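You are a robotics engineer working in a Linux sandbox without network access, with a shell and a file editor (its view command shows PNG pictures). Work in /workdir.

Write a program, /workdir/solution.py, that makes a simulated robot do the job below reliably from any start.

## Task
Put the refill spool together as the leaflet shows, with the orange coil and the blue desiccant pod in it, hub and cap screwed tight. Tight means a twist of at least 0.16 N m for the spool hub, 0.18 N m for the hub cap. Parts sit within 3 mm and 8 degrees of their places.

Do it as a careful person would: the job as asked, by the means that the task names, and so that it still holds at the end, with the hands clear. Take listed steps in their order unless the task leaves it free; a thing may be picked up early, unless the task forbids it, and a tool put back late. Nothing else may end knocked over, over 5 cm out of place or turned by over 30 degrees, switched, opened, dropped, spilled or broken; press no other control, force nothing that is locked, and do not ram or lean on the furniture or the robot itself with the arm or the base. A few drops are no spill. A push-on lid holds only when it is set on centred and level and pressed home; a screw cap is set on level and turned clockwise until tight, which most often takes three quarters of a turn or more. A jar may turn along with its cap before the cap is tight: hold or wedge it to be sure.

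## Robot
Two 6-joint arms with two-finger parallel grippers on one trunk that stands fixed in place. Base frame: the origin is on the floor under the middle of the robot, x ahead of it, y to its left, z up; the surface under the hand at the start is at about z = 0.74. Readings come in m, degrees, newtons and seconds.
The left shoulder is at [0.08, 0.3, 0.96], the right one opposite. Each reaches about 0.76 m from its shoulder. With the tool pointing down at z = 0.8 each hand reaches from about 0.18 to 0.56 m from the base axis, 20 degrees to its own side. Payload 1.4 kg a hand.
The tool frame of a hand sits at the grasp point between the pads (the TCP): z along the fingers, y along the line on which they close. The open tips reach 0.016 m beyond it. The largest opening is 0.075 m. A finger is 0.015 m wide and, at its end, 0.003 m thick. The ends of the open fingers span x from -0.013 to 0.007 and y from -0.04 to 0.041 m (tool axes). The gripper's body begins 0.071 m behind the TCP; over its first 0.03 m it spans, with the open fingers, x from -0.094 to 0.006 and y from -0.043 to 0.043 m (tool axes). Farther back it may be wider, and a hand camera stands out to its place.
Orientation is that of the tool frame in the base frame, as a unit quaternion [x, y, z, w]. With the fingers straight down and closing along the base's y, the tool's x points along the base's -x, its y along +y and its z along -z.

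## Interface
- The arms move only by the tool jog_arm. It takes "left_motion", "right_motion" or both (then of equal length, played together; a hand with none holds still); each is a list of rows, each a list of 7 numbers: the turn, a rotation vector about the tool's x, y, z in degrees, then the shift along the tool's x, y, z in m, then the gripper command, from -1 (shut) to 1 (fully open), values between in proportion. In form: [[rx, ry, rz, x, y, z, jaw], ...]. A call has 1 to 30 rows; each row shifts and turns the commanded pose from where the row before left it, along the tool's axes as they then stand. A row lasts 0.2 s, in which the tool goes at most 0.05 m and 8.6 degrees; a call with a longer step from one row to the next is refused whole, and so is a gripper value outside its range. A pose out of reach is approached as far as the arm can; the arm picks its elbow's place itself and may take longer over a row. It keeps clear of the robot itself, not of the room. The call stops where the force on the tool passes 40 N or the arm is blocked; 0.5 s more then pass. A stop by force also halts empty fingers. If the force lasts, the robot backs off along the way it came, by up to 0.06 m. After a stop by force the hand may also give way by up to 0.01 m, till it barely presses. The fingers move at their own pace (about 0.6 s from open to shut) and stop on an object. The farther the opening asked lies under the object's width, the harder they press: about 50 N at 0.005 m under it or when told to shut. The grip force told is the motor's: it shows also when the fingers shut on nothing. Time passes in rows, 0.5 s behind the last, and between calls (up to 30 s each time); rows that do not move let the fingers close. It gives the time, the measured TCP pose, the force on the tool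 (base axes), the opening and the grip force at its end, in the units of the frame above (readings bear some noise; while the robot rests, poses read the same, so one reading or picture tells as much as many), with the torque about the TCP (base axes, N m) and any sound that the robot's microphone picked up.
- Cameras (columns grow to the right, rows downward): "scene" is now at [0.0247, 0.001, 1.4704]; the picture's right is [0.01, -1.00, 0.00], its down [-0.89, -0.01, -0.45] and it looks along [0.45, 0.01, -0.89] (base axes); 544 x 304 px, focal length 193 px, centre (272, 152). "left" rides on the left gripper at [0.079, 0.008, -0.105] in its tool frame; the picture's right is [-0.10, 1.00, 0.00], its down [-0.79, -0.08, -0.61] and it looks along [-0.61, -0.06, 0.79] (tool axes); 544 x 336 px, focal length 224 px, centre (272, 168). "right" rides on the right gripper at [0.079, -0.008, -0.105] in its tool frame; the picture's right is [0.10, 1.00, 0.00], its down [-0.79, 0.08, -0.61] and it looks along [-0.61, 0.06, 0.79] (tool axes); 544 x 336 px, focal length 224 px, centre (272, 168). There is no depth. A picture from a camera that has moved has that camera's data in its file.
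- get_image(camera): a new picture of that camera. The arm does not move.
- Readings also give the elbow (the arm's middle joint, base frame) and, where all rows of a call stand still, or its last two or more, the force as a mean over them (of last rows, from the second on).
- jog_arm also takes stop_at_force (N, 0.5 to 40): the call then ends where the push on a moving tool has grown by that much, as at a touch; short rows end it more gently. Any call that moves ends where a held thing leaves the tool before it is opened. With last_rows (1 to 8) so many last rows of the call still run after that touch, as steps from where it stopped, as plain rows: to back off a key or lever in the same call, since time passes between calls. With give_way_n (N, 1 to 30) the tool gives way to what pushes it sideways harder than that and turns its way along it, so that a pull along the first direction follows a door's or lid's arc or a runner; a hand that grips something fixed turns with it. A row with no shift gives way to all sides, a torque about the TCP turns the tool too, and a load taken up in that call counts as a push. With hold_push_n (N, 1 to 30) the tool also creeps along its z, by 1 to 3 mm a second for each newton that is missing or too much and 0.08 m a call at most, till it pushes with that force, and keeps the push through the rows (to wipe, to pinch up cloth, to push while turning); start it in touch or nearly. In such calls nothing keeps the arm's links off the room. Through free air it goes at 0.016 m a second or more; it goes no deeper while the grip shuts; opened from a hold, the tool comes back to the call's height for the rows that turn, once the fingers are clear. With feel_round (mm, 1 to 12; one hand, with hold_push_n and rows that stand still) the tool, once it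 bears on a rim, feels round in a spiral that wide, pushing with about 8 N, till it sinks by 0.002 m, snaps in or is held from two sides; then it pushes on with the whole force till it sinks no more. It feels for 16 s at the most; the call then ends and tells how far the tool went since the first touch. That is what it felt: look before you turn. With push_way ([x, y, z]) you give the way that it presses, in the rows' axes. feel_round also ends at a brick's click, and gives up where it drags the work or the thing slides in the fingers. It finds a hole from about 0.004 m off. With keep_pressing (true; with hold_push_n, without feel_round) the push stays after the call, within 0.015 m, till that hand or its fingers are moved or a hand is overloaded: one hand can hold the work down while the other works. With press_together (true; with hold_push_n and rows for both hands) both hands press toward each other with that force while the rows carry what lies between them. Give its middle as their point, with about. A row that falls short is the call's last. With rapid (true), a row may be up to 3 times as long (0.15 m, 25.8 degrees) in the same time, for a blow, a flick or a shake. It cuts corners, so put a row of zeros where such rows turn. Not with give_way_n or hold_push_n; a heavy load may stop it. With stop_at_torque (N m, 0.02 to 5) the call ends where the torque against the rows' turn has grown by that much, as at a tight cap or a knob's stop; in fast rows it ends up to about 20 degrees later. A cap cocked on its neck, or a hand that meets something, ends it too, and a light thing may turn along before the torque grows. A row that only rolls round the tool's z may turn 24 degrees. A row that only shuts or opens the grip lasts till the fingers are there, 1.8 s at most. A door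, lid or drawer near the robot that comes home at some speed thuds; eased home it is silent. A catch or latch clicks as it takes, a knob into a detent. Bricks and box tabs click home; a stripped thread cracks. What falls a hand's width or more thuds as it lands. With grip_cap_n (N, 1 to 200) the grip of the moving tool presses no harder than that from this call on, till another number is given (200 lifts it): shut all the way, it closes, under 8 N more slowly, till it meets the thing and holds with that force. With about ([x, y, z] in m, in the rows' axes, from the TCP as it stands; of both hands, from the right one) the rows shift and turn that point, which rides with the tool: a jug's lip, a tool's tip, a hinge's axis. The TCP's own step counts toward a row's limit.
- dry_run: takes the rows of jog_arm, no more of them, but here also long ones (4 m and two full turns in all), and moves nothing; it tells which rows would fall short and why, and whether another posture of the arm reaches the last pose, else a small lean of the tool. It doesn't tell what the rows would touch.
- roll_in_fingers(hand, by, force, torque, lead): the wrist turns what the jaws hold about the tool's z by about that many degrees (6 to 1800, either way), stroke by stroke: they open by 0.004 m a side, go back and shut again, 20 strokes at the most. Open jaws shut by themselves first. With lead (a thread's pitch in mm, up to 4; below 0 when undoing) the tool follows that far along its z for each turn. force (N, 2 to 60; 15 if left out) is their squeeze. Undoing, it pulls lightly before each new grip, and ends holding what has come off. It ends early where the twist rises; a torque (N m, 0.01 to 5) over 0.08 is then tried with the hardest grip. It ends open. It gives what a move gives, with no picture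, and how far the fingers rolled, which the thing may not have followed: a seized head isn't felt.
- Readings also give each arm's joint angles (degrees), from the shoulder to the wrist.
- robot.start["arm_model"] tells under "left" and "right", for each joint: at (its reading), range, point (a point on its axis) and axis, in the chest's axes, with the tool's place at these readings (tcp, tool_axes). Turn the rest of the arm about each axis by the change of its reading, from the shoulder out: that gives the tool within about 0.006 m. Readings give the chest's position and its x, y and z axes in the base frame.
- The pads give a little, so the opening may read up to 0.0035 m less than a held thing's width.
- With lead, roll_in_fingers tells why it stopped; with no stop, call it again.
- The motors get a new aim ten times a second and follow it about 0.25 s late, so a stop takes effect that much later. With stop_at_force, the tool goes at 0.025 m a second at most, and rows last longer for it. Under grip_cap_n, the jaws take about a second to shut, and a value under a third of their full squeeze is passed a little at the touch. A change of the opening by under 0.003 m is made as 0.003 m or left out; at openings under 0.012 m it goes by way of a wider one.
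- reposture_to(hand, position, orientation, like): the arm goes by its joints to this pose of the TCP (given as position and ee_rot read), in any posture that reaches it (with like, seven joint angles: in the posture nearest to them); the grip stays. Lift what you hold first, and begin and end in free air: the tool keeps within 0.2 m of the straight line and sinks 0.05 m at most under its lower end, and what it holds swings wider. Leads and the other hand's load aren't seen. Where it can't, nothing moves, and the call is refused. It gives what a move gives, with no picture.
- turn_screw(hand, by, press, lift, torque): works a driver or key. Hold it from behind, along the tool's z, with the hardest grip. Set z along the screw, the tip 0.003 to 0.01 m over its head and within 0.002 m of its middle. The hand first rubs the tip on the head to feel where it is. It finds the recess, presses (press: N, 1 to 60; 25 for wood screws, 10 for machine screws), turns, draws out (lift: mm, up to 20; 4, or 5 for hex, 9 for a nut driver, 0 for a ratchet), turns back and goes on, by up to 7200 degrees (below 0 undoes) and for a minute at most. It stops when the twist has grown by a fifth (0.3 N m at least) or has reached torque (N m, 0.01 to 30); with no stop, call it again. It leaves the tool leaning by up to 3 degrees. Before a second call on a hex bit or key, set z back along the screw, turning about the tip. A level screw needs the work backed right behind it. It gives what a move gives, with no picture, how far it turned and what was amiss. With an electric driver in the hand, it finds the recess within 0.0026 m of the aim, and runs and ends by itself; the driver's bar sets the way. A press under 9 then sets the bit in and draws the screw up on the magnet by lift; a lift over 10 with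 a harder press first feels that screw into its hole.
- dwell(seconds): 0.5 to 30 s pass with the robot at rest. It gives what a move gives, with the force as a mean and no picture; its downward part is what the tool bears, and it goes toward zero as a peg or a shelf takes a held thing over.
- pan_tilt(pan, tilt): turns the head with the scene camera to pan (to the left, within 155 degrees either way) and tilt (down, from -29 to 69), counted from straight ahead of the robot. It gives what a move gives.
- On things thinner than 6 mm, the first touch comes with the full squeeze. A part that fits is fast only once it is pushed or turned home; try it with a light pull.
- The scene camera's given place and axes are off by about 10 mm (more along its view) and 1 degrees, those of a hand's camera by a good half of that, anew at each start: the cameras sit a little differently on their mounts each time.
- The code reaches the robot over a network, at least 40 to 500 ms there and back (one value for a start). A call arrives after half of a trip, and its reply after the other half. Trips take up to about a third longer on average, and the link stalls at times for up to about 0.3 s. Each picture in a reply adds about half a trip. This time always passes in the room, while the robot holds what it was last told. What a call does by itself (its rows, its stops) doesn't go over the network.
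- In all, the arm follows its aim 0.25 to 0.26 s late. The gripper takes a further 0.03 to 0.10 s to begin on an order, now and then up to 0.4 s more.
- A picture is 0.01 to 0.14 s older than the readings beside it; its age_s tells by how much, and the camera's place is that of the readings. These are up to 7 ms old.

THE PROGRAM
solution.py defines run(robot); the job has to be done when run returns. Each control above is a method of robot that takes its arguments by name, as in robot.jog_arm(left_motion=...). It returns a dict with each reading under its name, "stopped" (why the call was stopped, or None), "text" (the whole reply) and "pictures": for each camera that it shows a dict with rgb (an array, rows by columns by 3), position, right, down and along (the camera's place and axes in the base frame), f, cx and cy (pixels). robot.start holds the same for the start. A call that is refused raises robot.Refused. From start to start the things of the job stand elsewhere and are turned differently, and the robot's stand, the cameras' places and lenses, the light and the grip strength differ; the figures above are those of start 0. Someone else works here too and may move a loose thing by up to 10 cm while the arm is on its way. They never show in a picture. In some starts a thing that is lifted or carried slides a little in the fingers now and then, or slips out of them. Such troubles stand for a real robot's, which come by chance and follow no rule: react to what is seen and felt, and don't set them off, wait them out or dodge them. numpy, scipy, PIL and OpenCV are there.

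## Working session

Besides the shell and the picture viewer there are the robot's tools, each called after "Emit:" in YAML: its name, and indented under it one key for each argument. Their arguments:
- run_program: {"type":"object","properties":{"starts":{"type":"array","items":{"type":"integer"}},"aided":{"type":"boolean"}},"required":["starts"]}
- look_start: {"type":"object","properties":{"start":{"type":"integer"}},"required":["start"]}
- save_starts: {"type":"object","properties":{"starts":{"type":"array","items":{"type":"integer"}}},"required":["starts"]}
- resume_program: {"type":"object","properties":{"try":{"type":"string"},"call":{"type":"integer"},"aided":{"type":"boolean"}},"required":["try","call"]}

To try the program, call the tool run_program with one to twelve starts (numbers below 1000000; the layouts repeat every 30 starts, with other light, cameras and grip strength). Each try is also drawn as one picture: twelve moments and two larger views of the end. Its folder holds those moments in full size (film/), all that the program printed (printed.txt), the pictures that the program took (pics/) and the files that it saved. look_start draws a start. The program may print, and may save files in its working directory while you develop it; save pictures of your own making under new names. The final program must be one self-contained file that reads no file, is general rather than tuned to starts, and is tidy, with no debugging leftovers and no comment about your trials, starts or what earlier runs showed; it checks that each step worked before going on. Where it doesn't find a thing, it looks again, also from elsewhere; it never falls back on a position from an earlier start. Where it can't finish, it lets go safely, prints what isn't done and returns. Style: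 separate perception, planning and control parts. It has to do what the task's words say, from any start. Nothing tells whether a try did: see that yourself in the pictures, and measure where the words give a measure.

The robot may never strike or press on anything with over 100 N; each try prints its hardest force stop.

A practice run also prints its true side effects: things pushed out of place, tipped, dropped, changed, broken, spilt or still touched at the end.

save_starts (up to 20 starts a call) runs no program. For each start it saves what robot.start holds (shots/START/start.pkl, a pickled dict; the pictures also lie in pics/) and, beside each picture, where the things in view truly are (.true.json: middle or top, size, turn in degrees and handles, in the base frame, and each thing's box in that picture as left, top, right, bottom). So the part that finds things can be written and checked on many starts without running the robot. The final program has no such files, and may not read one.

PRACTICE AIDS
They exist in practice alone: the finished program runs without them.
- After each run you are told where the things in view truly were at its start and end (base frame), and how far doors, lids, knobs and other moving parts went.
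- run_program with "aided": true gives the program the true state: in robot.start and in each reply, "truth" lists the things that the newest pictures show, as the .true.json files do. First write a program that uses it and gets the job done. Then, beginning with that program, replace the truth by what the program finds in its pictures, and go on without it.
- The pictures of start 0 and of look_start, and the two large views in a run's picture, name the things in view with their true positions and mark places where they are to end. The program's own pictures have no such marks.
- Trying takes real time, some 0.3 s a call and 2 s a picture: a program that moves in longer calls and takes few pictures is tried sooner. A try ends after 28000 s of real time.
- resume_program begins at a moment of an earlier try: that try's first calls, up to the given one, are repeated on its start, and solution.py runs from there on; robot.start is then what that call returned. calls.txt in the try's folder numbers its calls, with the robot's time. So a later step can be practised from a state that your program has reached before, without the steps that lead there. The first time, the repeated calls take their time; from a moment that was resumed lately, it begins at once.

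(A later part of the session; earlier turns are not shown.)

```bash
cd /workdir; wc -l src/*.py devlog.py exp7.py; cat mk.sh; cat src/a_head.py src/b_geom.py
```

```text
   26 src/a_head.py
  182 src/b_geom.py
  492 src/c_see.py
  213 src/d_plan.py
  155 src/e_ctrl.py
  194 src/f_job.py
   44 devlog.py
   36 exp7.py
 1342 total
cat src/a_head.py src/b_geom.py src/c_see.py src/d_plan.py src/e_ctrl.py src/f_job.py devlog.py $1 > solution.py
"""Assemble the refill spool: base, coil, hub (screwed), pod, top flange, cap (screwed).

The file has five parts: geometry, perception, planning, control and the job itself.
Lengths are in metres, angles in radians, poses are 4 x 4 matrices in the base frame.
"""
from collections import namedtuple
from functools import cached_property
from itertools import product

import cv2
import numpy as np
from scipy import ndimage
from scipy.optimize import least_squares
from scipy.spatial.transform import Rotation

DEG = np.pi / 180
UP = np.array([0.0, 0.0, 1.0])
TABLE = 0.74
SIDES = ("left", "right")
SIGN = {"left": 1, "right": -1}


class Trouble(Exception):
    """A step did not work out."""


# ======================================================================================
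# Geometry
# ======================================================================================

def unit(v):
    return v / np.linalg.norm(v, axis=-1, keepdims=True)


def wrap(angle):
    return (angle + np.pi) % (2 * np.pi) - np.pi


def turn(rotvec):
    return Rotation.from_rotvec(rotvec).as_matrix()


def turn_of(matrix):
    return Rotation.from_matrix(matrix).as_rotvec()


def about(axis, angle):
    """Rotation matrices about axis 0, 1 or 2 for an angle or an array of angles."""
    angle = np.asarray(angle, float)
    i, j = (axis + 1) % 3, (axis + 2) % 3
    matrix = np.zeros(angle.shape + (3, 3))
    matrix[..., axis, axis] = 1
    matrix[..., i, i] = matrix[..., j, j] = np.cos(angle)
    matrix[..., j, i] = np.sin(angle)
    matrix[..., i, j] = -np.sin(angle)
    return matrix


def frame(rotation=np.eye(3), position=(0, 0, 0)):
    rotation, position = np.asarray(rotation, float), np.asarray(position, float)
    pose = np.zeros(np.broadcast_shapes(rotation.shape[:-2], position.shape[:-1]) + (4, 4))
    pose[..., :3, :3], pose[..., :3, 3], pose[..., 3, 3] = rotation, position, 1
    return pose


def small_frame(six):
    """The pose with shift six[:3] and rotation vector six[3:]."""
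    return frame(turn(six[3:6]), six[:3])


def inverse(pose):
    return np.linalg.inv(pose)


def carry(pose, points):
    """Points given in a pose's own frame, seen from outside."""
    return points @ np.swapaxes(pose[..., :3, :3], -1, -2) + pose[..., None, :3, 3]


def shifted(pose, shift):
    return frame(pose[..., :3, :3], pose[..., :3, 3] + shift)


def raised(pose, height):
    return shifted(pose, height * UP)


def blend(a, b, share):
    rotation = a[:3, :3] @ turn(share * turn_of(a[:3, :3].T @ b[:3, :3]))
    return frame(rotation, a[:3, 3] + share * (b[:3, 3] - a[:3, 3]))


def apart(a, b):
    """Distance and angle between two poses."""
    return np.linalg.norm(a[:3, 3] - b[:3, 3]), np.linalg.norm(turn_of(a[:3, :3].T @ b[:3, :3]))


def swing(start, end):
    """The least rotation that takes one unit vector to another."""
    normal = np.cross(start, end)
    sine = np.linalg.norm(normal)
    if sine < 1e-9:
        return np.eye(3) if start @ end > 0 else about(0, np.pi)
    return turn(normal / sine * np.arctan2(sine, start @ end))


def tool_axes(yaw, lean):
    """Fingers down, facing along yaw and leaning forward (away from the camera) by lean."""
    return about(2, yaw) @ about(1, np.pi - np.asarray(lean, float))


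class Kinematics:
    """Closed-form kinematics of one arm, with angles counted from its square posture."""

    SQUARE = np.array([0, 0, 90, 90, 90, 0]) * DEG

    def __init__(self, model, chest):
        joints = [i for i, axis in enumerate(model["axis"]) if np.linalg.norm(axis) > 0.5]
        pose, points = frame(position=chest), []
        for i, square in zip(joints, self.SQUARE):
            point = np.array(model["point"][i])
            points.append(carry(pose, point[None])[0])
            rotation = turn(unit(np.array(model["axis"][i])) * (square - model["at"][i] * DEG))
            pose = pose @ frame(rotation, point - rotation @ point)
        tcp = carry(pose, np.array([model["tcp"]]))[0]
        self.root = np.append(points[0][:2], points[1][2])
        wrist = np.array([points[5][0], points[5][1], points[4][2]])
        self.links = np.diff([self.root, points[1], points[2], points[3], wrist], axis=0) * [1, 0, 1]
        self.hand = tool_axes(0, 0).T @ (tcp - wrist) * [1, 0, 1]
        self.limits = np.array([model["range"][i] for i in joints]) * DEG - self.SQUARE[:, None]
        self.straight = np.arctan2(self.links[2, 2], self.links[2, 0]) - np.pi / 2

    def _chain(self, q):
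        """Points on the six axes, the axes' directions and the tool pose."""
        q = np.asarray(q, float)
        plane = about(2, q[..., 0])
        pitches = np.cumsum(q[..., 1:4], axis=-1)
        turns = [plane] + [plane @ about(1, pitches[..., i]) for i in range(3)]
        points = [self.root + 0 * q[..., :3]]
        for rotation, link in zip(turns, self.links):
            points.append(points[-1] + rotation @ link)
        wrist = turns[3] @ about(0, q[..., 4])
        rotation = wrist @ about(2, q[..., 5]) @ tool_axes(0, 0)
        axes = [plane[..., 2]] + [plane[..., 1]] * 3 + [wrist[..., 0], wrist[..., 2]]
        return points + points[-1:], axes, frame(rotation, points[-1] + rotation @ self.hand)

    def forward(self, q):
        return self._chain(q)[2]

    def joint_torques(self, q, point, force, torque=np.zeros(3)):
        """What each joint has to give for a force at a point, and a torque."""
        points, axes, _ = self._chain(q)
        return np.array([a @ (np.cross(point - p, force) + torque) for p, a in zip(points, axes)])

    def backward(self, pose):
        """Joint angles for poses (elbow up); the elbow is straight where they are too far."""
        rotation = pose[..., :3, :3]
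        wrist = pose[..., :3, 3] - rotation @ self.hand - self.root
        heading = np.arctan2(wrist[..., 1], wrist[..., 0])
        local = about(2, -heading) @ rotation @ tool_axes(0, 0).T
        pitch = np.arctan2(local[..., 0, 2], local[..., 2, 2])
        tilt = -np.arcsin(np.clip(local[..., 1, 2], -1, 1))
        roll = np.arctan2(local[..., 1, 0], local[..., 1, 1])
        drop = about(1, pitch) @ self.links[3]
        out = np.hypot(wrist[..., 0], wrist[..., 1]) - self.links[0, 0] - drop[..., 0]
        up = wrist[..., 2] - drop[..., 2]
        upper, fore = np.linalg.norm(self.links[1:3], axis=1)
        bend = np.arccos(np.clip((out ** 2 + up ** 2 - upper ** 2 - fore ** 2) / (2 * upper * fore), -1, 1))
        shoulder = np.arctan2(out, up) - np.arctan2(fore * np.sin(bend), upper + fore * np.cos(bend))
        elbow = bend + self.straight
        return np.stack([heading, shoulder, elbow, pitch - shoulder - elbow, tilt, roll], axis=-1)

    def margin(self, q):
        """How far joint angles stay from their limits and from the stretched elbow."""
        to_limits = np.minimum(q - self.limits[:, 0], self.limits[:, 1] - q).min(axis=-1)
        return np.minimum(to_limits, 0.5 * (q[..., 2] - self.straight - 12 * DEG))


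class ArmModel:
    """Kinematics plus the errors of the readings: joint zeros, a misplaced root and hand."""

    SPREAD = np.concatenate([np.array([0.7, 1.2, 1.2, 3, 3, 3]) * DEG,
                             [0.012, 0.008, 0.008, 0.5 * DEG, 1.0 * DEG, 0.5 * DEG],
                             [0.001, 0.001, 0.003, 0.4 * DEG, 0.4 * DEG, 0.4 * DEG]])

    def __init__(self, kinematics, errors=np.zeros(18)):
        self.kinematics, self.errors = kinematics, errors
        root = frame(position=kinematics.root)
        self._root = root @ small_frame(errors[6:12]) @ inverse(root)
        self._hand = small_frame(errors[12:18])

    def forward(self, q):
        return self._root @ self.kinematics.forward(q + self.errors[:6]) @ self._hand

    def backward(self, pose):
        return self.kinematics.backward(inverse(self._root) @ pose @ inverse(self._hand)) - self.errors[:6]

    def margin(self, pose):
        """Room in the joints at tool poses; below zero they are out of reach."""
        q = self.backward(pose)
        return np.minimum(self.kinematics.margin(q), self.kinematics.margin(q + self.errors[:6]))

    def heading(self, point):
        """The direction in which the arm points to get to a place."""
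        way = np.asarray(point)[..., :2] - self.kinematics.root[:2]
        return np.arctan2(way[..., 1], way[..., 0])
```

```bash
cd /workdir; cat src/c_see.py
```

```text
# ======================================================================================
# Perception
# ======================================================================================

# A part is a stack of cylinders (radius, bottom, top) with a bore, about the z of its own
# frame. The steps are the outline as it shows, with rounded edges; height is the full one.
# Colours are counted against the table's.
Shape = namedtuple("Shape", "steps bore height colour")
WHITE, GREY, BLACK = (1.0, 1.0, 1.0), (0.62, 0.66, 0.70), (0.27, 0.27, 0.28)
SHAPES = {
    "base": Shape(((0.0660, 0.0008, 0.0021), (0.0160, 0.0021, 0.0165)), 0, 0.017, BLACK),
    "coil": Shape(((0.0568, 0.0008, 0.0331),), 0.0217, 0.034, (1.1, 0.52, 0.24)),
    "hub": Shape(((0.0203, 0.0006, 0.0430), (0.0197, 0.0430, 0.0534)), 0.0165, 0.054, GREY),
    "pod": Shape(((0.01385, 0.0008, 0.0489),), 0, 0.050, (0.22, 0.42, 0.9)),
    "flange": Shape(((0.0657, 0.0008, 0.0031), (0.0240, 0.0031, 0.0118)), 0.0208, 0.012, BLACK),
    "cap": Shape(((0.0245, 0.0008, 0.0202),), 0, 0.021, (1.1, 0.9, 0.25)),
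}
ROLLERS = ("hub", "pod")

# The edge of a finger as the hand's camera sees it: tool x, thickness, tool z.
FINGER_EDGE = np.array([(-44.3, 2.0, -27.5), (-17.7, 0.2, 1.6), (-5.2, 0.1, 15.5), (4.8, 0.3, 15.9),
                        (5.5, 2.8, 16.0), (5.6, 7.4, -10.5), (5.9, 23.4, -49.9)]) / 1000
FINGER_ROOT = np.array([(6, 28, -68), (6, 0, -68), (-70, 0, -60)]) / 1000
GRIPPER_FRONT = np.array([(6, -60, -54), (6, 60, -54), (6, 60, -75), (6, -60, -75)]) / 1000

# What one picture tells about a part: its pose, the share of its outline that was found
# there, and the residuals slope @ offset + miss for small offsets from that pose.
Sighting = namedtuple("Sighting", "name view pose support count slope miss")


def radius_of(name):
    return SHAPES[name].steps[0][0]


def extent_of(name):
    """The radius of the patch of table that a part may cover, standing or lying."""
    return np.hypot(radius_of(name), SHAPES[name].height / 2) if name in ROLLERS else radius_of(name)


def middle_of(name, pose):
    return pose[..., :3, 3] + pose[..., :3, 2] * SHAPES[name].height / 2


def standing(place, z=TABLE):
    return frame(position=(place[0], place[1], z))


def lying(name, place, yaw):
    """A part on its side with its top towards yaw; its own x points up."""
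    axis = np.array([np.cos(yaw), np.sin(yaw), 0])
    middle = np.array([place[0], place[1], TABLE + radius_of(name)])
    return frame(np.column_stack([UP, np.cross(axis, UP), axis]), middle - axis * SHAPES[name].height / 2)


def reversed_part(name, pose):
    """The same part turned end for end."""
    return pose @ frame(about(0, np.pi), (0, 0, SHAPES[name].height))


def tilt_of(pose):
    return np.arccos(np.clip(pose[2, 2], -1, 1))


def nudged(pose, offset):
    """A part's pose after a shift along its x, y, z and a tilt about its x, y."""
    return pose @ small_frame(np.append(offset, 0))


def offset_between(pose, other):
    local = inverse(pose) @ other
    return np.append(local[:3, 3], (-local[1, 2], local[0, 2]))


def given_pose(picture):
    axes = np.column_stack([picture["right"], picture["down"], picture["along"]])
    return frame(Rotation.from_matrix(axes).as_matrix(), picture["position"])


class View:
    """A picture with its camera's pose, balanced so that the table is white."""

    def __init__(self, picture, pose, covered=()):
        rgb = np.asarray(picture["rgb"], np.float32)
        self.pose, self.focal = pose, picture["f"]
        self.centre = np.array([picture["cx"], picture["cy"]]) - 0.5
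        self.size = np.array(rgb.shape[1::-1])
        hidden = np.zeros(rgb.shape[:2], np.uint8)
        for points in covered:
            cv2.fillConvexPoly(hidden, cv2.convexHull(self.pixels(points).round().astype(np.int32)), 1)
        self.clear = 1 - cv2.dilate(hidden, np.ones((7, 7), np.uint8))
        self.rgb = rgb / self._table_colour(rgb)
        red, _, blue = np.moveaxis(cv2.GaussianBlur(self.rgb, (0, 0), 1.0), -1, 0)
        self.blueness = (blue - red) / (blue + red + 0.1)
        self.layers = np.dstack([self.rgb, 2 * self.blueness])

    def _table_colour(self, rgb):
        grid = np.mgrid[0:self.size[0]:4, 0:self.size[1]:4].reshape(2, -1).T
        rays = self.rays(grid) @ self.pose[:3, :3].T
        spots = self.pose[:3, 3] + rays * (TABLE - self.pose[2, 3]) / np.minimum(rays[:, 2:], -1e-3)
        colours = rgb[grid[:, 1], grid[:, 0]]
        usable = (np.ptp(colours, axis=1) < 0.4 * colours.max(axis=1)) & self.shows(grid)
        near = usable & (abs(spots[:, 0] - 0.52) < 0.2) & (abs(spots[:, 1]) < 0.55)
        colours = colours[near if near.sum() > 300 else usable]
        brightness = colours.sum(axis=1)
        return np.median(colours[brightness >= np.percentile(brightness, 40)], axis=0)

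    def pixels(self, points):
        """Where points given in the camera's frame show."""
        return self.focal * points[..., :2] / np.maximum(points[..., 2:], 1e-3) + self.centre

    def project(self, points):
        return self.pixels(carry(inverse(self.pose), points))

    def rays(self, pixels):
        return np.column_stack([(pixels - self.centre) / self.focal, np.ones(len(pixels))])

    def shows(self, pixels, border=3):
        inside = ((pixels >= border) & (pixels < self.size - border)).all(axis=-1)
        index = np.clip(pixels.round(), 0, self.size - 1).astype(int)
        return inside & (self.clear[index[..., 1], index[..., 0]] > 0)

    @cached_property
    def tones(self):
        """For the table and for each part, the pixels that have its colour."""
        red, green, blue = np.moveaxis(cv2.GaussianBlur(self.rgb, (0, 0), 0.8), -1, 0)
        blueness = self.blueness
        black = (np.maximum(red, blue) < 0.45) & (abs(blueness) < 0.15)
        pod = (blueness > 0.15) & (blue > green)
        return {"base": black, "flange": black, "pod": pod,
                "coil": (green < 0.62 * red) & (blue < 0.45 * red) & (red > 0.35),
                "cap": (green > 0.65 * red) & (green < 1.05 * red) & (blue < 0.58 * green) & (red > 0.35),
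                "hub": (blueness > 0.025) & (blue > 0.25) & ~ndimage.binary_dilation(pod, iterations=4),
                "table": (blueness < 0.025) & (blueness > -0.07) & (green > 0.5)}


def sample(image, pixels):
    pixels = pixels.astype(np.float32)
    return cv2.remap(image, pixels[..., 0], pixels[..., 1], cv2.INTER_LINEAR, borderMode=cv2.BORDER_REPLICATE)


def find_edges(layers, pixels, normals, channels, reach):
    """Along each normal, where its own mix of layers drops most, and by how much.

    Colour is blurred more than brightness, so within a short reach any sharp change counts.
    """
    steps = np.arange(-reach - 3, reach + 3.01, 0.5)
    lines = pixels[:, None] + steps[:, None] * normals[:, None]
    across = normals[:, None, ::-1] * [-1, 1]
    profiles = sum(sample(layers, lines + k * across) for k in (-1, 0, 1)) / 3
    change = ndimage.gaussian_filter1d(profiles, 1.4 if reach <= 2 else 2.4, axis=1, order=1)
    drop = np.linalg.norm(change, axis=2) if reach <= 2 else -np.einsum("nsc,nc->ns", change, channels)
    peaks = (drop >= np.roll(drop, 1, axis=1)) & (drop >= np.roll(drop, -1, axis=1)) & (abs(steps) <= reach)
    score = np.where(peaks, drop * np.exp(-0.5 * (steps / reach) ** 2), -np.inf)
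    rows, best = np.arange(len(pixels)), np.clip(score.argmax(axis=1), 5, len(steps) - 6)
    before, at, after = (drop[rows, best + k] for k in (-1, 0, 1))
    offsets = steps[best] + 0.25 * (before - after) / np.minimum(before - 2 * at + after, -1e-9)
    contrast = ((profiles[rows, best - 5] - profiles[rows, best + 5]) * channels).sum(axis=1)
    return np.where(peaks[rows, best], offsets, 0), contrast * peaks[rows, best]


def jacobian(function, x, step=1e-5):
    value = function(x)
    return value, np.column_stack([(function(x + step * e) - value) / step for e in np.eye(len(x))])


def robust_fit(residuals, x, spread, scale, rounds=3):
    """Gauss-Newton for pixel residuals with outliers, drawn to zero by the spread of x."""
    for _ in range(rounds):
        miss, slope = jacobian(residuals, x)
        weights = 1 / (scale ** 2 + miss ** 2)
        normal = slope.T @ (slope * weights[:, None]) + np.diag(spread ** -2.0)
        x = x - np.linalg.solve(normal, slope.T @ (weights * miss) + x / spread ** 2)
    return x


def finger_points(profile, gap, side):
    return (profile + [0, gap / 2, 0]) * [1, side, 1]


def fit_mount(pictures, gap, nominal):
    """Where a hand's camera truly sits in the tool frame, from the fingers' outline."""
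    view = View(pictures[0], frame())
    darkness = -np.percentile([np.max(p["rgb"], axis=2) for p in pictures], 70, axis=0).astype(np.float32)
    image = np.dstack([darkness / -np.percentile(darkness, 30)] * 3)
    shares = np.concatenate([i + (np.arange(n) + 0.5) / n for i, n in enumerate((10, 5, 3, 1, 8, 10))])
    edge, onward = (np.column_stack([np.interp(s, np.arange(7), c) for c in FINGER_EDGE.T])
                    for s in (shares, shares + 0.01))
    points, ahead = (np.vstack([finger_points(e, gap, side) for side in (-1, 1)]) for e in (edge, onward))

    def shown(x, which=points):
        return view.pixels(carry(inverse(nominal @ small_frame(x)), which))

    x, spread = np.zeros(6), np.array([0.006] * 3 + [0.6 * DEG] * 3)
    for reach in (30, 20, 12, 8, 4, 2.5, 2, 2):
        pixels = shown(x)
        normals = unit(shown(x, ahead) - pixels)[:, ::-1] * [1, -1] * np.repeat([-1, 1], len(edge))[:, None]
        offsets, contrast = find_edges(image, pixels, normals, np.full((len(points), 3), 1 / 3), reach)
        found, good = pixels + offsets[:, None] * normals, contrast > 0.15
        x = robust_fit(lambda y: ((shown(y) - found) * normals).sum(axis=1)[good], x, spread, 0.2 * reach)
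    if np.mean(good & (abs(offsets) < 0.7)) < 0.7:
        raise Trouble("the fingers do not show in their camera")
    return nominal @ small_frame(x)


def outline(shape, eye):
    """Points on a part's rims and flanks, with their tangents, in the part's own frame."""
    rims = [(radius, z) for radius, *ends in shape.steps for z in ends]
    if shape.bore:
        rims += [(shape.bore, shape.steps[0][1]), (shape.bore, shape.steps[-1][2])]
    points, tangents = [], []
    for radius, z in rims:
        turns = about(2, np.linspace(0, 2 * np.pi, int(1500 * radius) + 30, endpoint=False))
        points.append(turns @ (radius, 0, z))
        tangents.append(turns[:, :, 1])
    for radius, bottom, top in shape.steps:
        heights = np.arange(bottom + 0.002, top - 0.001, 0.002)
        for sign in (-1, 1):
            angle = np.arctan2(eye[1], eye[0]) + sign * np.arccos(min(1, radius / np.hypot(*eye[:2])))
            points.append(about(2, angle) @ (radius, 0, 0) + np.outer(heights, UP))
            tangents.append(np.tile(UP, (len(heights), 1)))
    return np.vstack(points), np.vstack(tangents)


def depths(shape, eye, rays):
    """How far rays from the eye go before they meet a part, all in the part's own frame."""
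    a, b, c = (rays[:, :2] ** 2).sum(axis=1) + 1e-12, rays[:, :2] @ eye[:2], eye[:2] @ eye[:2]
    walls = [(*step, -1) for step in shape.steps] + [(shape.bore, shape.steps[0][1], shape.steps[-1][2], 1)]
    nearest = np.full(len(rays), np.inf)
    for radius, bottom, top, side in walls:
        square = b * b - a * (c - radius ** 2)
        depth = (side * np.sqrt(np.maximum(square, 0)) - b) / a
        z = eye[2] + depth * rays[:, 2]
        nearest = np.where((square > 0) & (depth > 0) & (z >= bottom) & (z <= top), np.minimum(nearest, depth), nearest)
    for radius, *ends in shape.steps:
        for z in ends:
            depth = (z - eye[2]) / np.where(rays[:, 2] == 0, 1e-9, rays[:, 2])
            square = (a * depth + 2 * b) * depth + c
            hit = (depth > 0) & (square <= radius ** 2) & (square >= shape.bore ** 2)
            nearest = np.where(hit, np.minimum(nearest, depth), nearest)
    return nearest


def seen_depths(view, name, pose, pixels):
    camera = inverse(pose) @ view.pose
    return depths(SHAPES[name], camera[:3, 3], view.rays(pixels) @ camera[:3, :3].T)


def contrast_channel(colour, behind):
    """The mix of a view's layers that drops by one from a colour to what lies behind it."""
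    if {colour, behind} == {GREY, WHITE}:
        return np.array([0, 0, 0, 9.0 if colour == GREY else -9.0])
    step = np.subtract(colour, behind)
    mix = step if BLACK in (colour, behind) else step - step.mean()
    return np.append(mix / max(mix @ step, 1e-9), 0)


def silhouette(view, name, pose, others):
    """A part's visible outline: own points, pixels, outward normals and colour channels."""
    local = inverse(view.pose) @ pose
    points, tangents = outline(SHAPES[name], inverse(local)[:3, 3])
    spots = carry(local, points)
    pixels = view.pixels(spots)
    normals = unit(view.pixels(carry(local, points + 1e-4 * tangents)) - pixels + 1e-9)[:, ::-1] * [1, -1]
    ahead, astern = (np.isfinite(seen_depths(view, name, pose, pixels + k * normals)) for k in (0.15, -0.15))
    normals[ahead] *= -1
    keep = (ahead != astern) & (spots[:, 2] > 0.03) & view.shows(pixels)
    points, spots, pixels, normals = points[keep], spots[keep], pixels[keep], normals[keep]
    outside = np.array([np.full(len(points), 9.0)] + [seen_depths(view, *other, pixels + 1.5 * normals)
                                                      for other in others.items()])
    inside = np.min([outside[0]] + [seen_depths(view, *other, pixels - 1.5 * normals)
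                                    for other in others.items()], axis=0)
    behind = [WHITE] + [SHAPES[other].colour for other in others]
    channels = np.array([contrast_channel(SHAPES[name].colour, b) for b in behind])[outside.argmin(axis=0)]
    keep = (np.minimum(inside, outside.min(axis=0)) > spots[:, 2] - 0.003) & channels.any(axis=1)
    return points[keep], pixels[keep], normals[keep], channels[keep]


def trace(view, name, guess, spread, others, reaches=(10, 6, 3, 2, 2)):
    """Fit a part's outline to a picture, starting from a guess that may be off by spread."""
    others = {other: pose for other, pose in others.items() if other != name}
    x, eye = np.zeros(5), inverse(view.pose)
    for reach in reaches:
        points, pixels, normals, channels = silhouette(view, name, nudged(guess, x), others)
        if len(points) < 12:
            return None
        offsets, contrast = find_edges(view.layers, pixels, normals, channels, reach)
        found, good = pixels + offsets[:, None] * normals, contrast > 0.25
        if good.sum() < 10:
            return None

        def residuals(pose):
            return ((view.pixels(carry(eye @ pose, points)) - found) * normals).sum(axis=1)[good]

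        x = robust_fit(lambda y: residuals(nudged(guess, y)), x, np.asarray(spread), 0.3 * reach, 2)
    pose = nudged(guess, x)
    miss, slope = jacobian(lambda y: residuals(nudged(pose, y)), np.zeros(5))
    table = np.linalg.qr(np.column_stack([slope, miss]) / np.hypot(0.7, 1.5 * miss)[:, None], mode="r")
    count = int((abs(miss) < 1).sum())
    return Sighting(name, view, pose, count / len(points), count, table[:5, :5], table[:5, 5])


def softened(sighting, shift, tilt):
    """The same sighting, trusted only as far as its camera's pose is known."""
    lever = (inverse(sighting.pose) @ sighting.view.pose)[:3, 3]
    wobble = np.zeros((5, 6))
    wobble[:3, :3] = shift * np.eye(3)
    wobble[:3, 3:] = tilt * np.cross(np.eye(3), lever)
    wobble[3:, 3:5] = tilt * np.eye(2)
    noise = sighting.slope @ wobble
    whitener = np.linalg.inv(np.linalg.cholesky(np.eye(5) + noise @ noise.T))
    return sighting._replace(slope=whitener @ sighting.slope, miss=whitener @ sighting.miss)


def misfit(sighting, pose):
    return sighting.slope @ offset_between(sighting.pose, pose) + sighting.miss


def combine(sightings, guess, spread):
    """The pose that suits several sightings of a part best."""
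    sightings = [softened(s, 0.0004, 0.1 * DEG) for s in sightings]

    def residuals(x):
        return np.concatenate([misfit(s, nudged(guess, x * spread)) for s in sightings] + [x])

    return nudged(guess, least_squares(residuals, np.zeros(5)).x * spread)


class Chart:
    """A map of the table top from the head camera: where parts may be, and what else stands there."""

    CELL = 0.004
    X, Y = np.mgrid[0.1:0.95:CELL, -0.68:0.68:CELL]

    def __init__(self, view, poses):
        light = cv2.GaussianBlur(view.rgb.mean(axis=2), (0, 0), 1.0)
        plain = view.tones["table"] & (np.hypot(*np.gradient(light)) < 0.022)
        plain = ndimage.binary_opening(self.flatten(view, plain, TABLE)[0] > 0.5, self.disc(0.02))
        among_parts = abs(self.X - np.median([pose[0, 3] for pose in poses.values()])) < 0.03
        bare = ndimage.binary_propagation(plain & among_parts & (abs(self.Y) < 0.5), mask=plain)
        if not bare.any():
            raise Trouble("the table does not show")
        top = self.hull(bare)
        pixels = view.project(np.dstack([self.X, self.Y, np.full(self.X.shape, TABLE)])).reshape(-1, 2)
        parts = np.any([np.isfinite(seen_depths(view, *item, pixels)) for item in poses.items()], axis=0)
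        parts = ndimage.binary_dilation(parts.reshape(self.X.shape), self.disc(0.025))
        labels, _ = ndimage.label(ndimage.binary_opening(top & ~bare & ~parts, self.disc(0.03)))
        things = np.zeros(top.shape, bool)
        for label in np.unique(labels[(self.X > 0.8) & (labels > 0)]):
            things |= self.hull(labels == label)
        self.field = ndimage.binary_dilation(top, self.disc(0.04)) & ~ndimage.binary_erosion(things, self.disc(0.02))
        self.room = self.CELL * ndimage.distance_transform_edt(np.pad(top & ~things, 1))[1:-1, 1:-1]
        self.clearance = self.CELL * (ndimage.distance_transform_edt(~things) - ndimage.distance_transform_edt(things))

    @classmethod
    def disc(cls, radius):
        reach = int(radius / cls.CELL)
        return np.hypot(*np.mgrid[-reach:reach + 1, -reach:reach + 1]) * cls.CELL <= radius

    @staticmethod
    def hull(layer):
        cells = np.argwhere(layer)[:, ::-1].astype(np.int32)
        return cv2.fillConvexPoly(np.zeros(layer.shape, np.uint8), cv2.convexHull(cells), 1) > 0

    @classmethod
    def flatten(cls, view, image, z):
        """A picture laid on a level plane, and where the camera sees that plane."""
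        pixels = view.project(np.dstack([cls.X, cls.Y, np.full(cls.X.shape, z)])).clip(-10, 5000)
        shown = view.shows(pixels, 1).astype(np.float32)
        return sample(image.astype(np.float32), pixels) * shown, shown

    @classmethod
    def at(cls, layer, points):
        index = ((np.asarray(points)[..., :2] - (cls.X[0, 0], cls.Y[0, 0])) / cls.CELL).round().astype(int)
        index = np.clip(index, 0, np.array(cls.X.shape) - 1)
        return layer[index[..., 0], index[..., 1]]


def blobs(view, name, field, count=2):
    """The likeliest places of a part on the table, by its colour and size."""
    shape, radius = SHAPES[name], max(radius_of(name), 0.018)
    z = TABLE + min(shape.height / 2, 0.022) * (shape.colour != BLACK)
    (tone, shown), (table, _) = (Chart.flatten(view, view.tones[key], z) for key in (name, "table"))

    def share(layer, inner, outer):
        kernel = Chart.disc(outer).astype(np.float32)
        kernel -= np.pad(Chart.disc(inner), int(outer / Chart.CELL) - int(inner / Chart.CELL))
        sums = [cv2.filter2D(a, -1, kernel / kernel.sum(), borderType=cv2.BORDER_CONSTANT) for a in (layer, shown)]
        return sums[0] / np.maximum(sums[1], 0.3)

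    wide, ring = radius > 0.05, (radius + 0.008, radius + 0.022)
    score = share(tone, 0.026 * wide, radius) - 0.6 * share(tone, *ring) - 0.4 * (1 - share(table, *ring))
    if wide:
        score -= 0.4 * abs(share(tone, 0, 0.013) - (shape.bore == 0))
    score *= field
    places = []
    while len(places) < count and score.max() > 0.35:
        best = np.unravel_index(score.argmax(), score.shape)
        places.append((np.array([Chart.X[best], Chart.Y[best]]), float(score[best])))
        score[np.hypot(Chart.X - Chart.X[best], Chart.Y - Chart.Y[best]) < radius + 0.015] = 0
    return places


def survey(view, names, field):
    """Rough places of parts in a wide view; no two of them get the same spot."""
    options = sorted(((score, name, place) for name in names for place, score in blobs(view, name, field)),
                     key=lambda option: -option[0])
    places = {}
    for score, name, place in options:
        taken = any(np.linalg.norm(place - spot) < max(radius_of(name), radius_of(other), 0.025)
                    for other, spot in places.items())
        if score > 0.45 and name not in places and not taken:
            places[name] = place
    return places


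def spread_on_table(pose, slack=0.015, depth=0.002, tilt=0.5 * DEG):
    """How far the pose of a part that rests on the table may be off."""
    if abs(pose[2, 2]) > 0.7:
        return np.array([slack, slack, depth, tilt, tilt])
    return np.array([depth, slack, slack, 20 * DEG, tilt])


def search(view, name, field, others, depth=0.002, tilt=0.5 * DEG):
    """Find a part anywhere on the table in a picture, standing or on its side."""
    best = None
    for place, score in blobs(view, name, field):
        guesses = [standing(place)]
        if name in ROLLERS:
            guesses += [lying(name, place, yaw) for yaw in np.arange(0, 180, 30) * DEG]
        for guess in guesses:
            reach = np.clip(0.012 * view.focal / np.linalg.norm(guess[:3, 3] - view.pose[:3, 3]), 3, 16)
            sighting = trace(view, name, guess, spread_on_table(guess, 0.015, depth, tilt), others,
                             (reach, reach, 0.3 * reach + 2, 3, 2, 2))
            if sighting and sighting.support > 0.5:
                merit = score + sighting.support - 0.3 * np.linalg.norm(sighting.miss) / np.sqrt(sighting.count)
                if best is None or merit > best[0]:
                    best = merit, sighting


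def thread_marks(view, pose):
    """How plainly ring lines show next to the hub's bottom and next to its top."""
    eye = (inverse(pose) @ view.pose)[:3, 3]
    height = SHAPES["hub"].height
    turns = about(2, np.arctan2(eye[1], eye[0]) + np.linspace(-50, 50, 21) * DEG)
    marks = []
    for heights in (np.arange(0.002, 0.014, 0.00025), height - np.arange(0.002, 0.014, 0.00025)):
        points = (turns @ (0.0199, 0, 0))[:, None] + np.outer(heights, UP)
        pixels = view.project(carry(pose, points.reshape(-1, 3))).reshape(len(turns), -1, 2)
        light = np.log(sample(view.rgb, pixels).mean(axis=2) + 0.05)[view.shows(pixels).all(axis=1)]
        if len(light) < 6:
            return None
        profile = light.mean(axis=0)
        ripple = profile - ndimage.gaussian_filter1d(profile, 4, mode="nearest")
        marks.append(ripple[5:-3].std())
    return marks


def calibrate(models, shots, places):
    """Fit the arms' errors and the parts' places to sightings: (side, joints, mount, sighting)."""
    sides, names = list(models), list(places)
    shots = [(*shot[:3], softened(shot[3], 0.0005, 0.15 * DEG)) for shot in shots]
    spread = np.concatenate([ArmModel.SPREAD] * len(sides) + [np.full(2 * len(names), 0.03)])
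    middle = np.concatenate([np.zeros(18 * len(sides))] + [places[name] for name in names])

    def unpack(x):
        errors, spots = np.split(middle + x * spread, [18 * len(sides)])
        return ({side: ArmModel(models[side].kinematics, e) for side, e in zip(sides, errors.reshape(-1, 18))},
                dict(zip(names, spots.reshape(-1, 2))))

    def residuals(x):
        fitted, spots = unpack(x)
        return np.concatenate([
            misfit(s, s.view.pose @ inverse(fitted[side].forward(q) @ mount) @ standing(spots[s.name]))
            for side, q, mount, s in shots])

    x = np.concatenate([models[side].errors for side in sides] + [places[name] for name in names])
    x = (x - middle) / spread
    for tolerance in (30, 10, 4, 3):
        miss, slope = jacobian(residuals, x, 1e-4)
        weights = np.repeat(1 / (1 + (miss.reshape(-1, 5) ** 2).sum(axis=1) / tolerance ** 2), 5)
        x -= np.linalg.solve(slope.T @ (slope * weights[:, None]) + np.eye(len(x)), slope.T @ (weights * miss) + x)
    return (*unpack(x), np.linalg.norm(residuals(x).reshape(-1, 5), axis=1))


def hand_view(picture, tool, mount, gap):
    """The view of a hand's camera, with the gripper masked out."""
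    profile = np.vstack([FINGER_EDGE, FINGER_ROOT])
    covered = [finger_points(profile, gap, side) for side in (-1, 1)] + [GRIPPER_FRONT]
    return View(picture, tool @ mount, [carry(inverse(mount), points) for points in covered])
```

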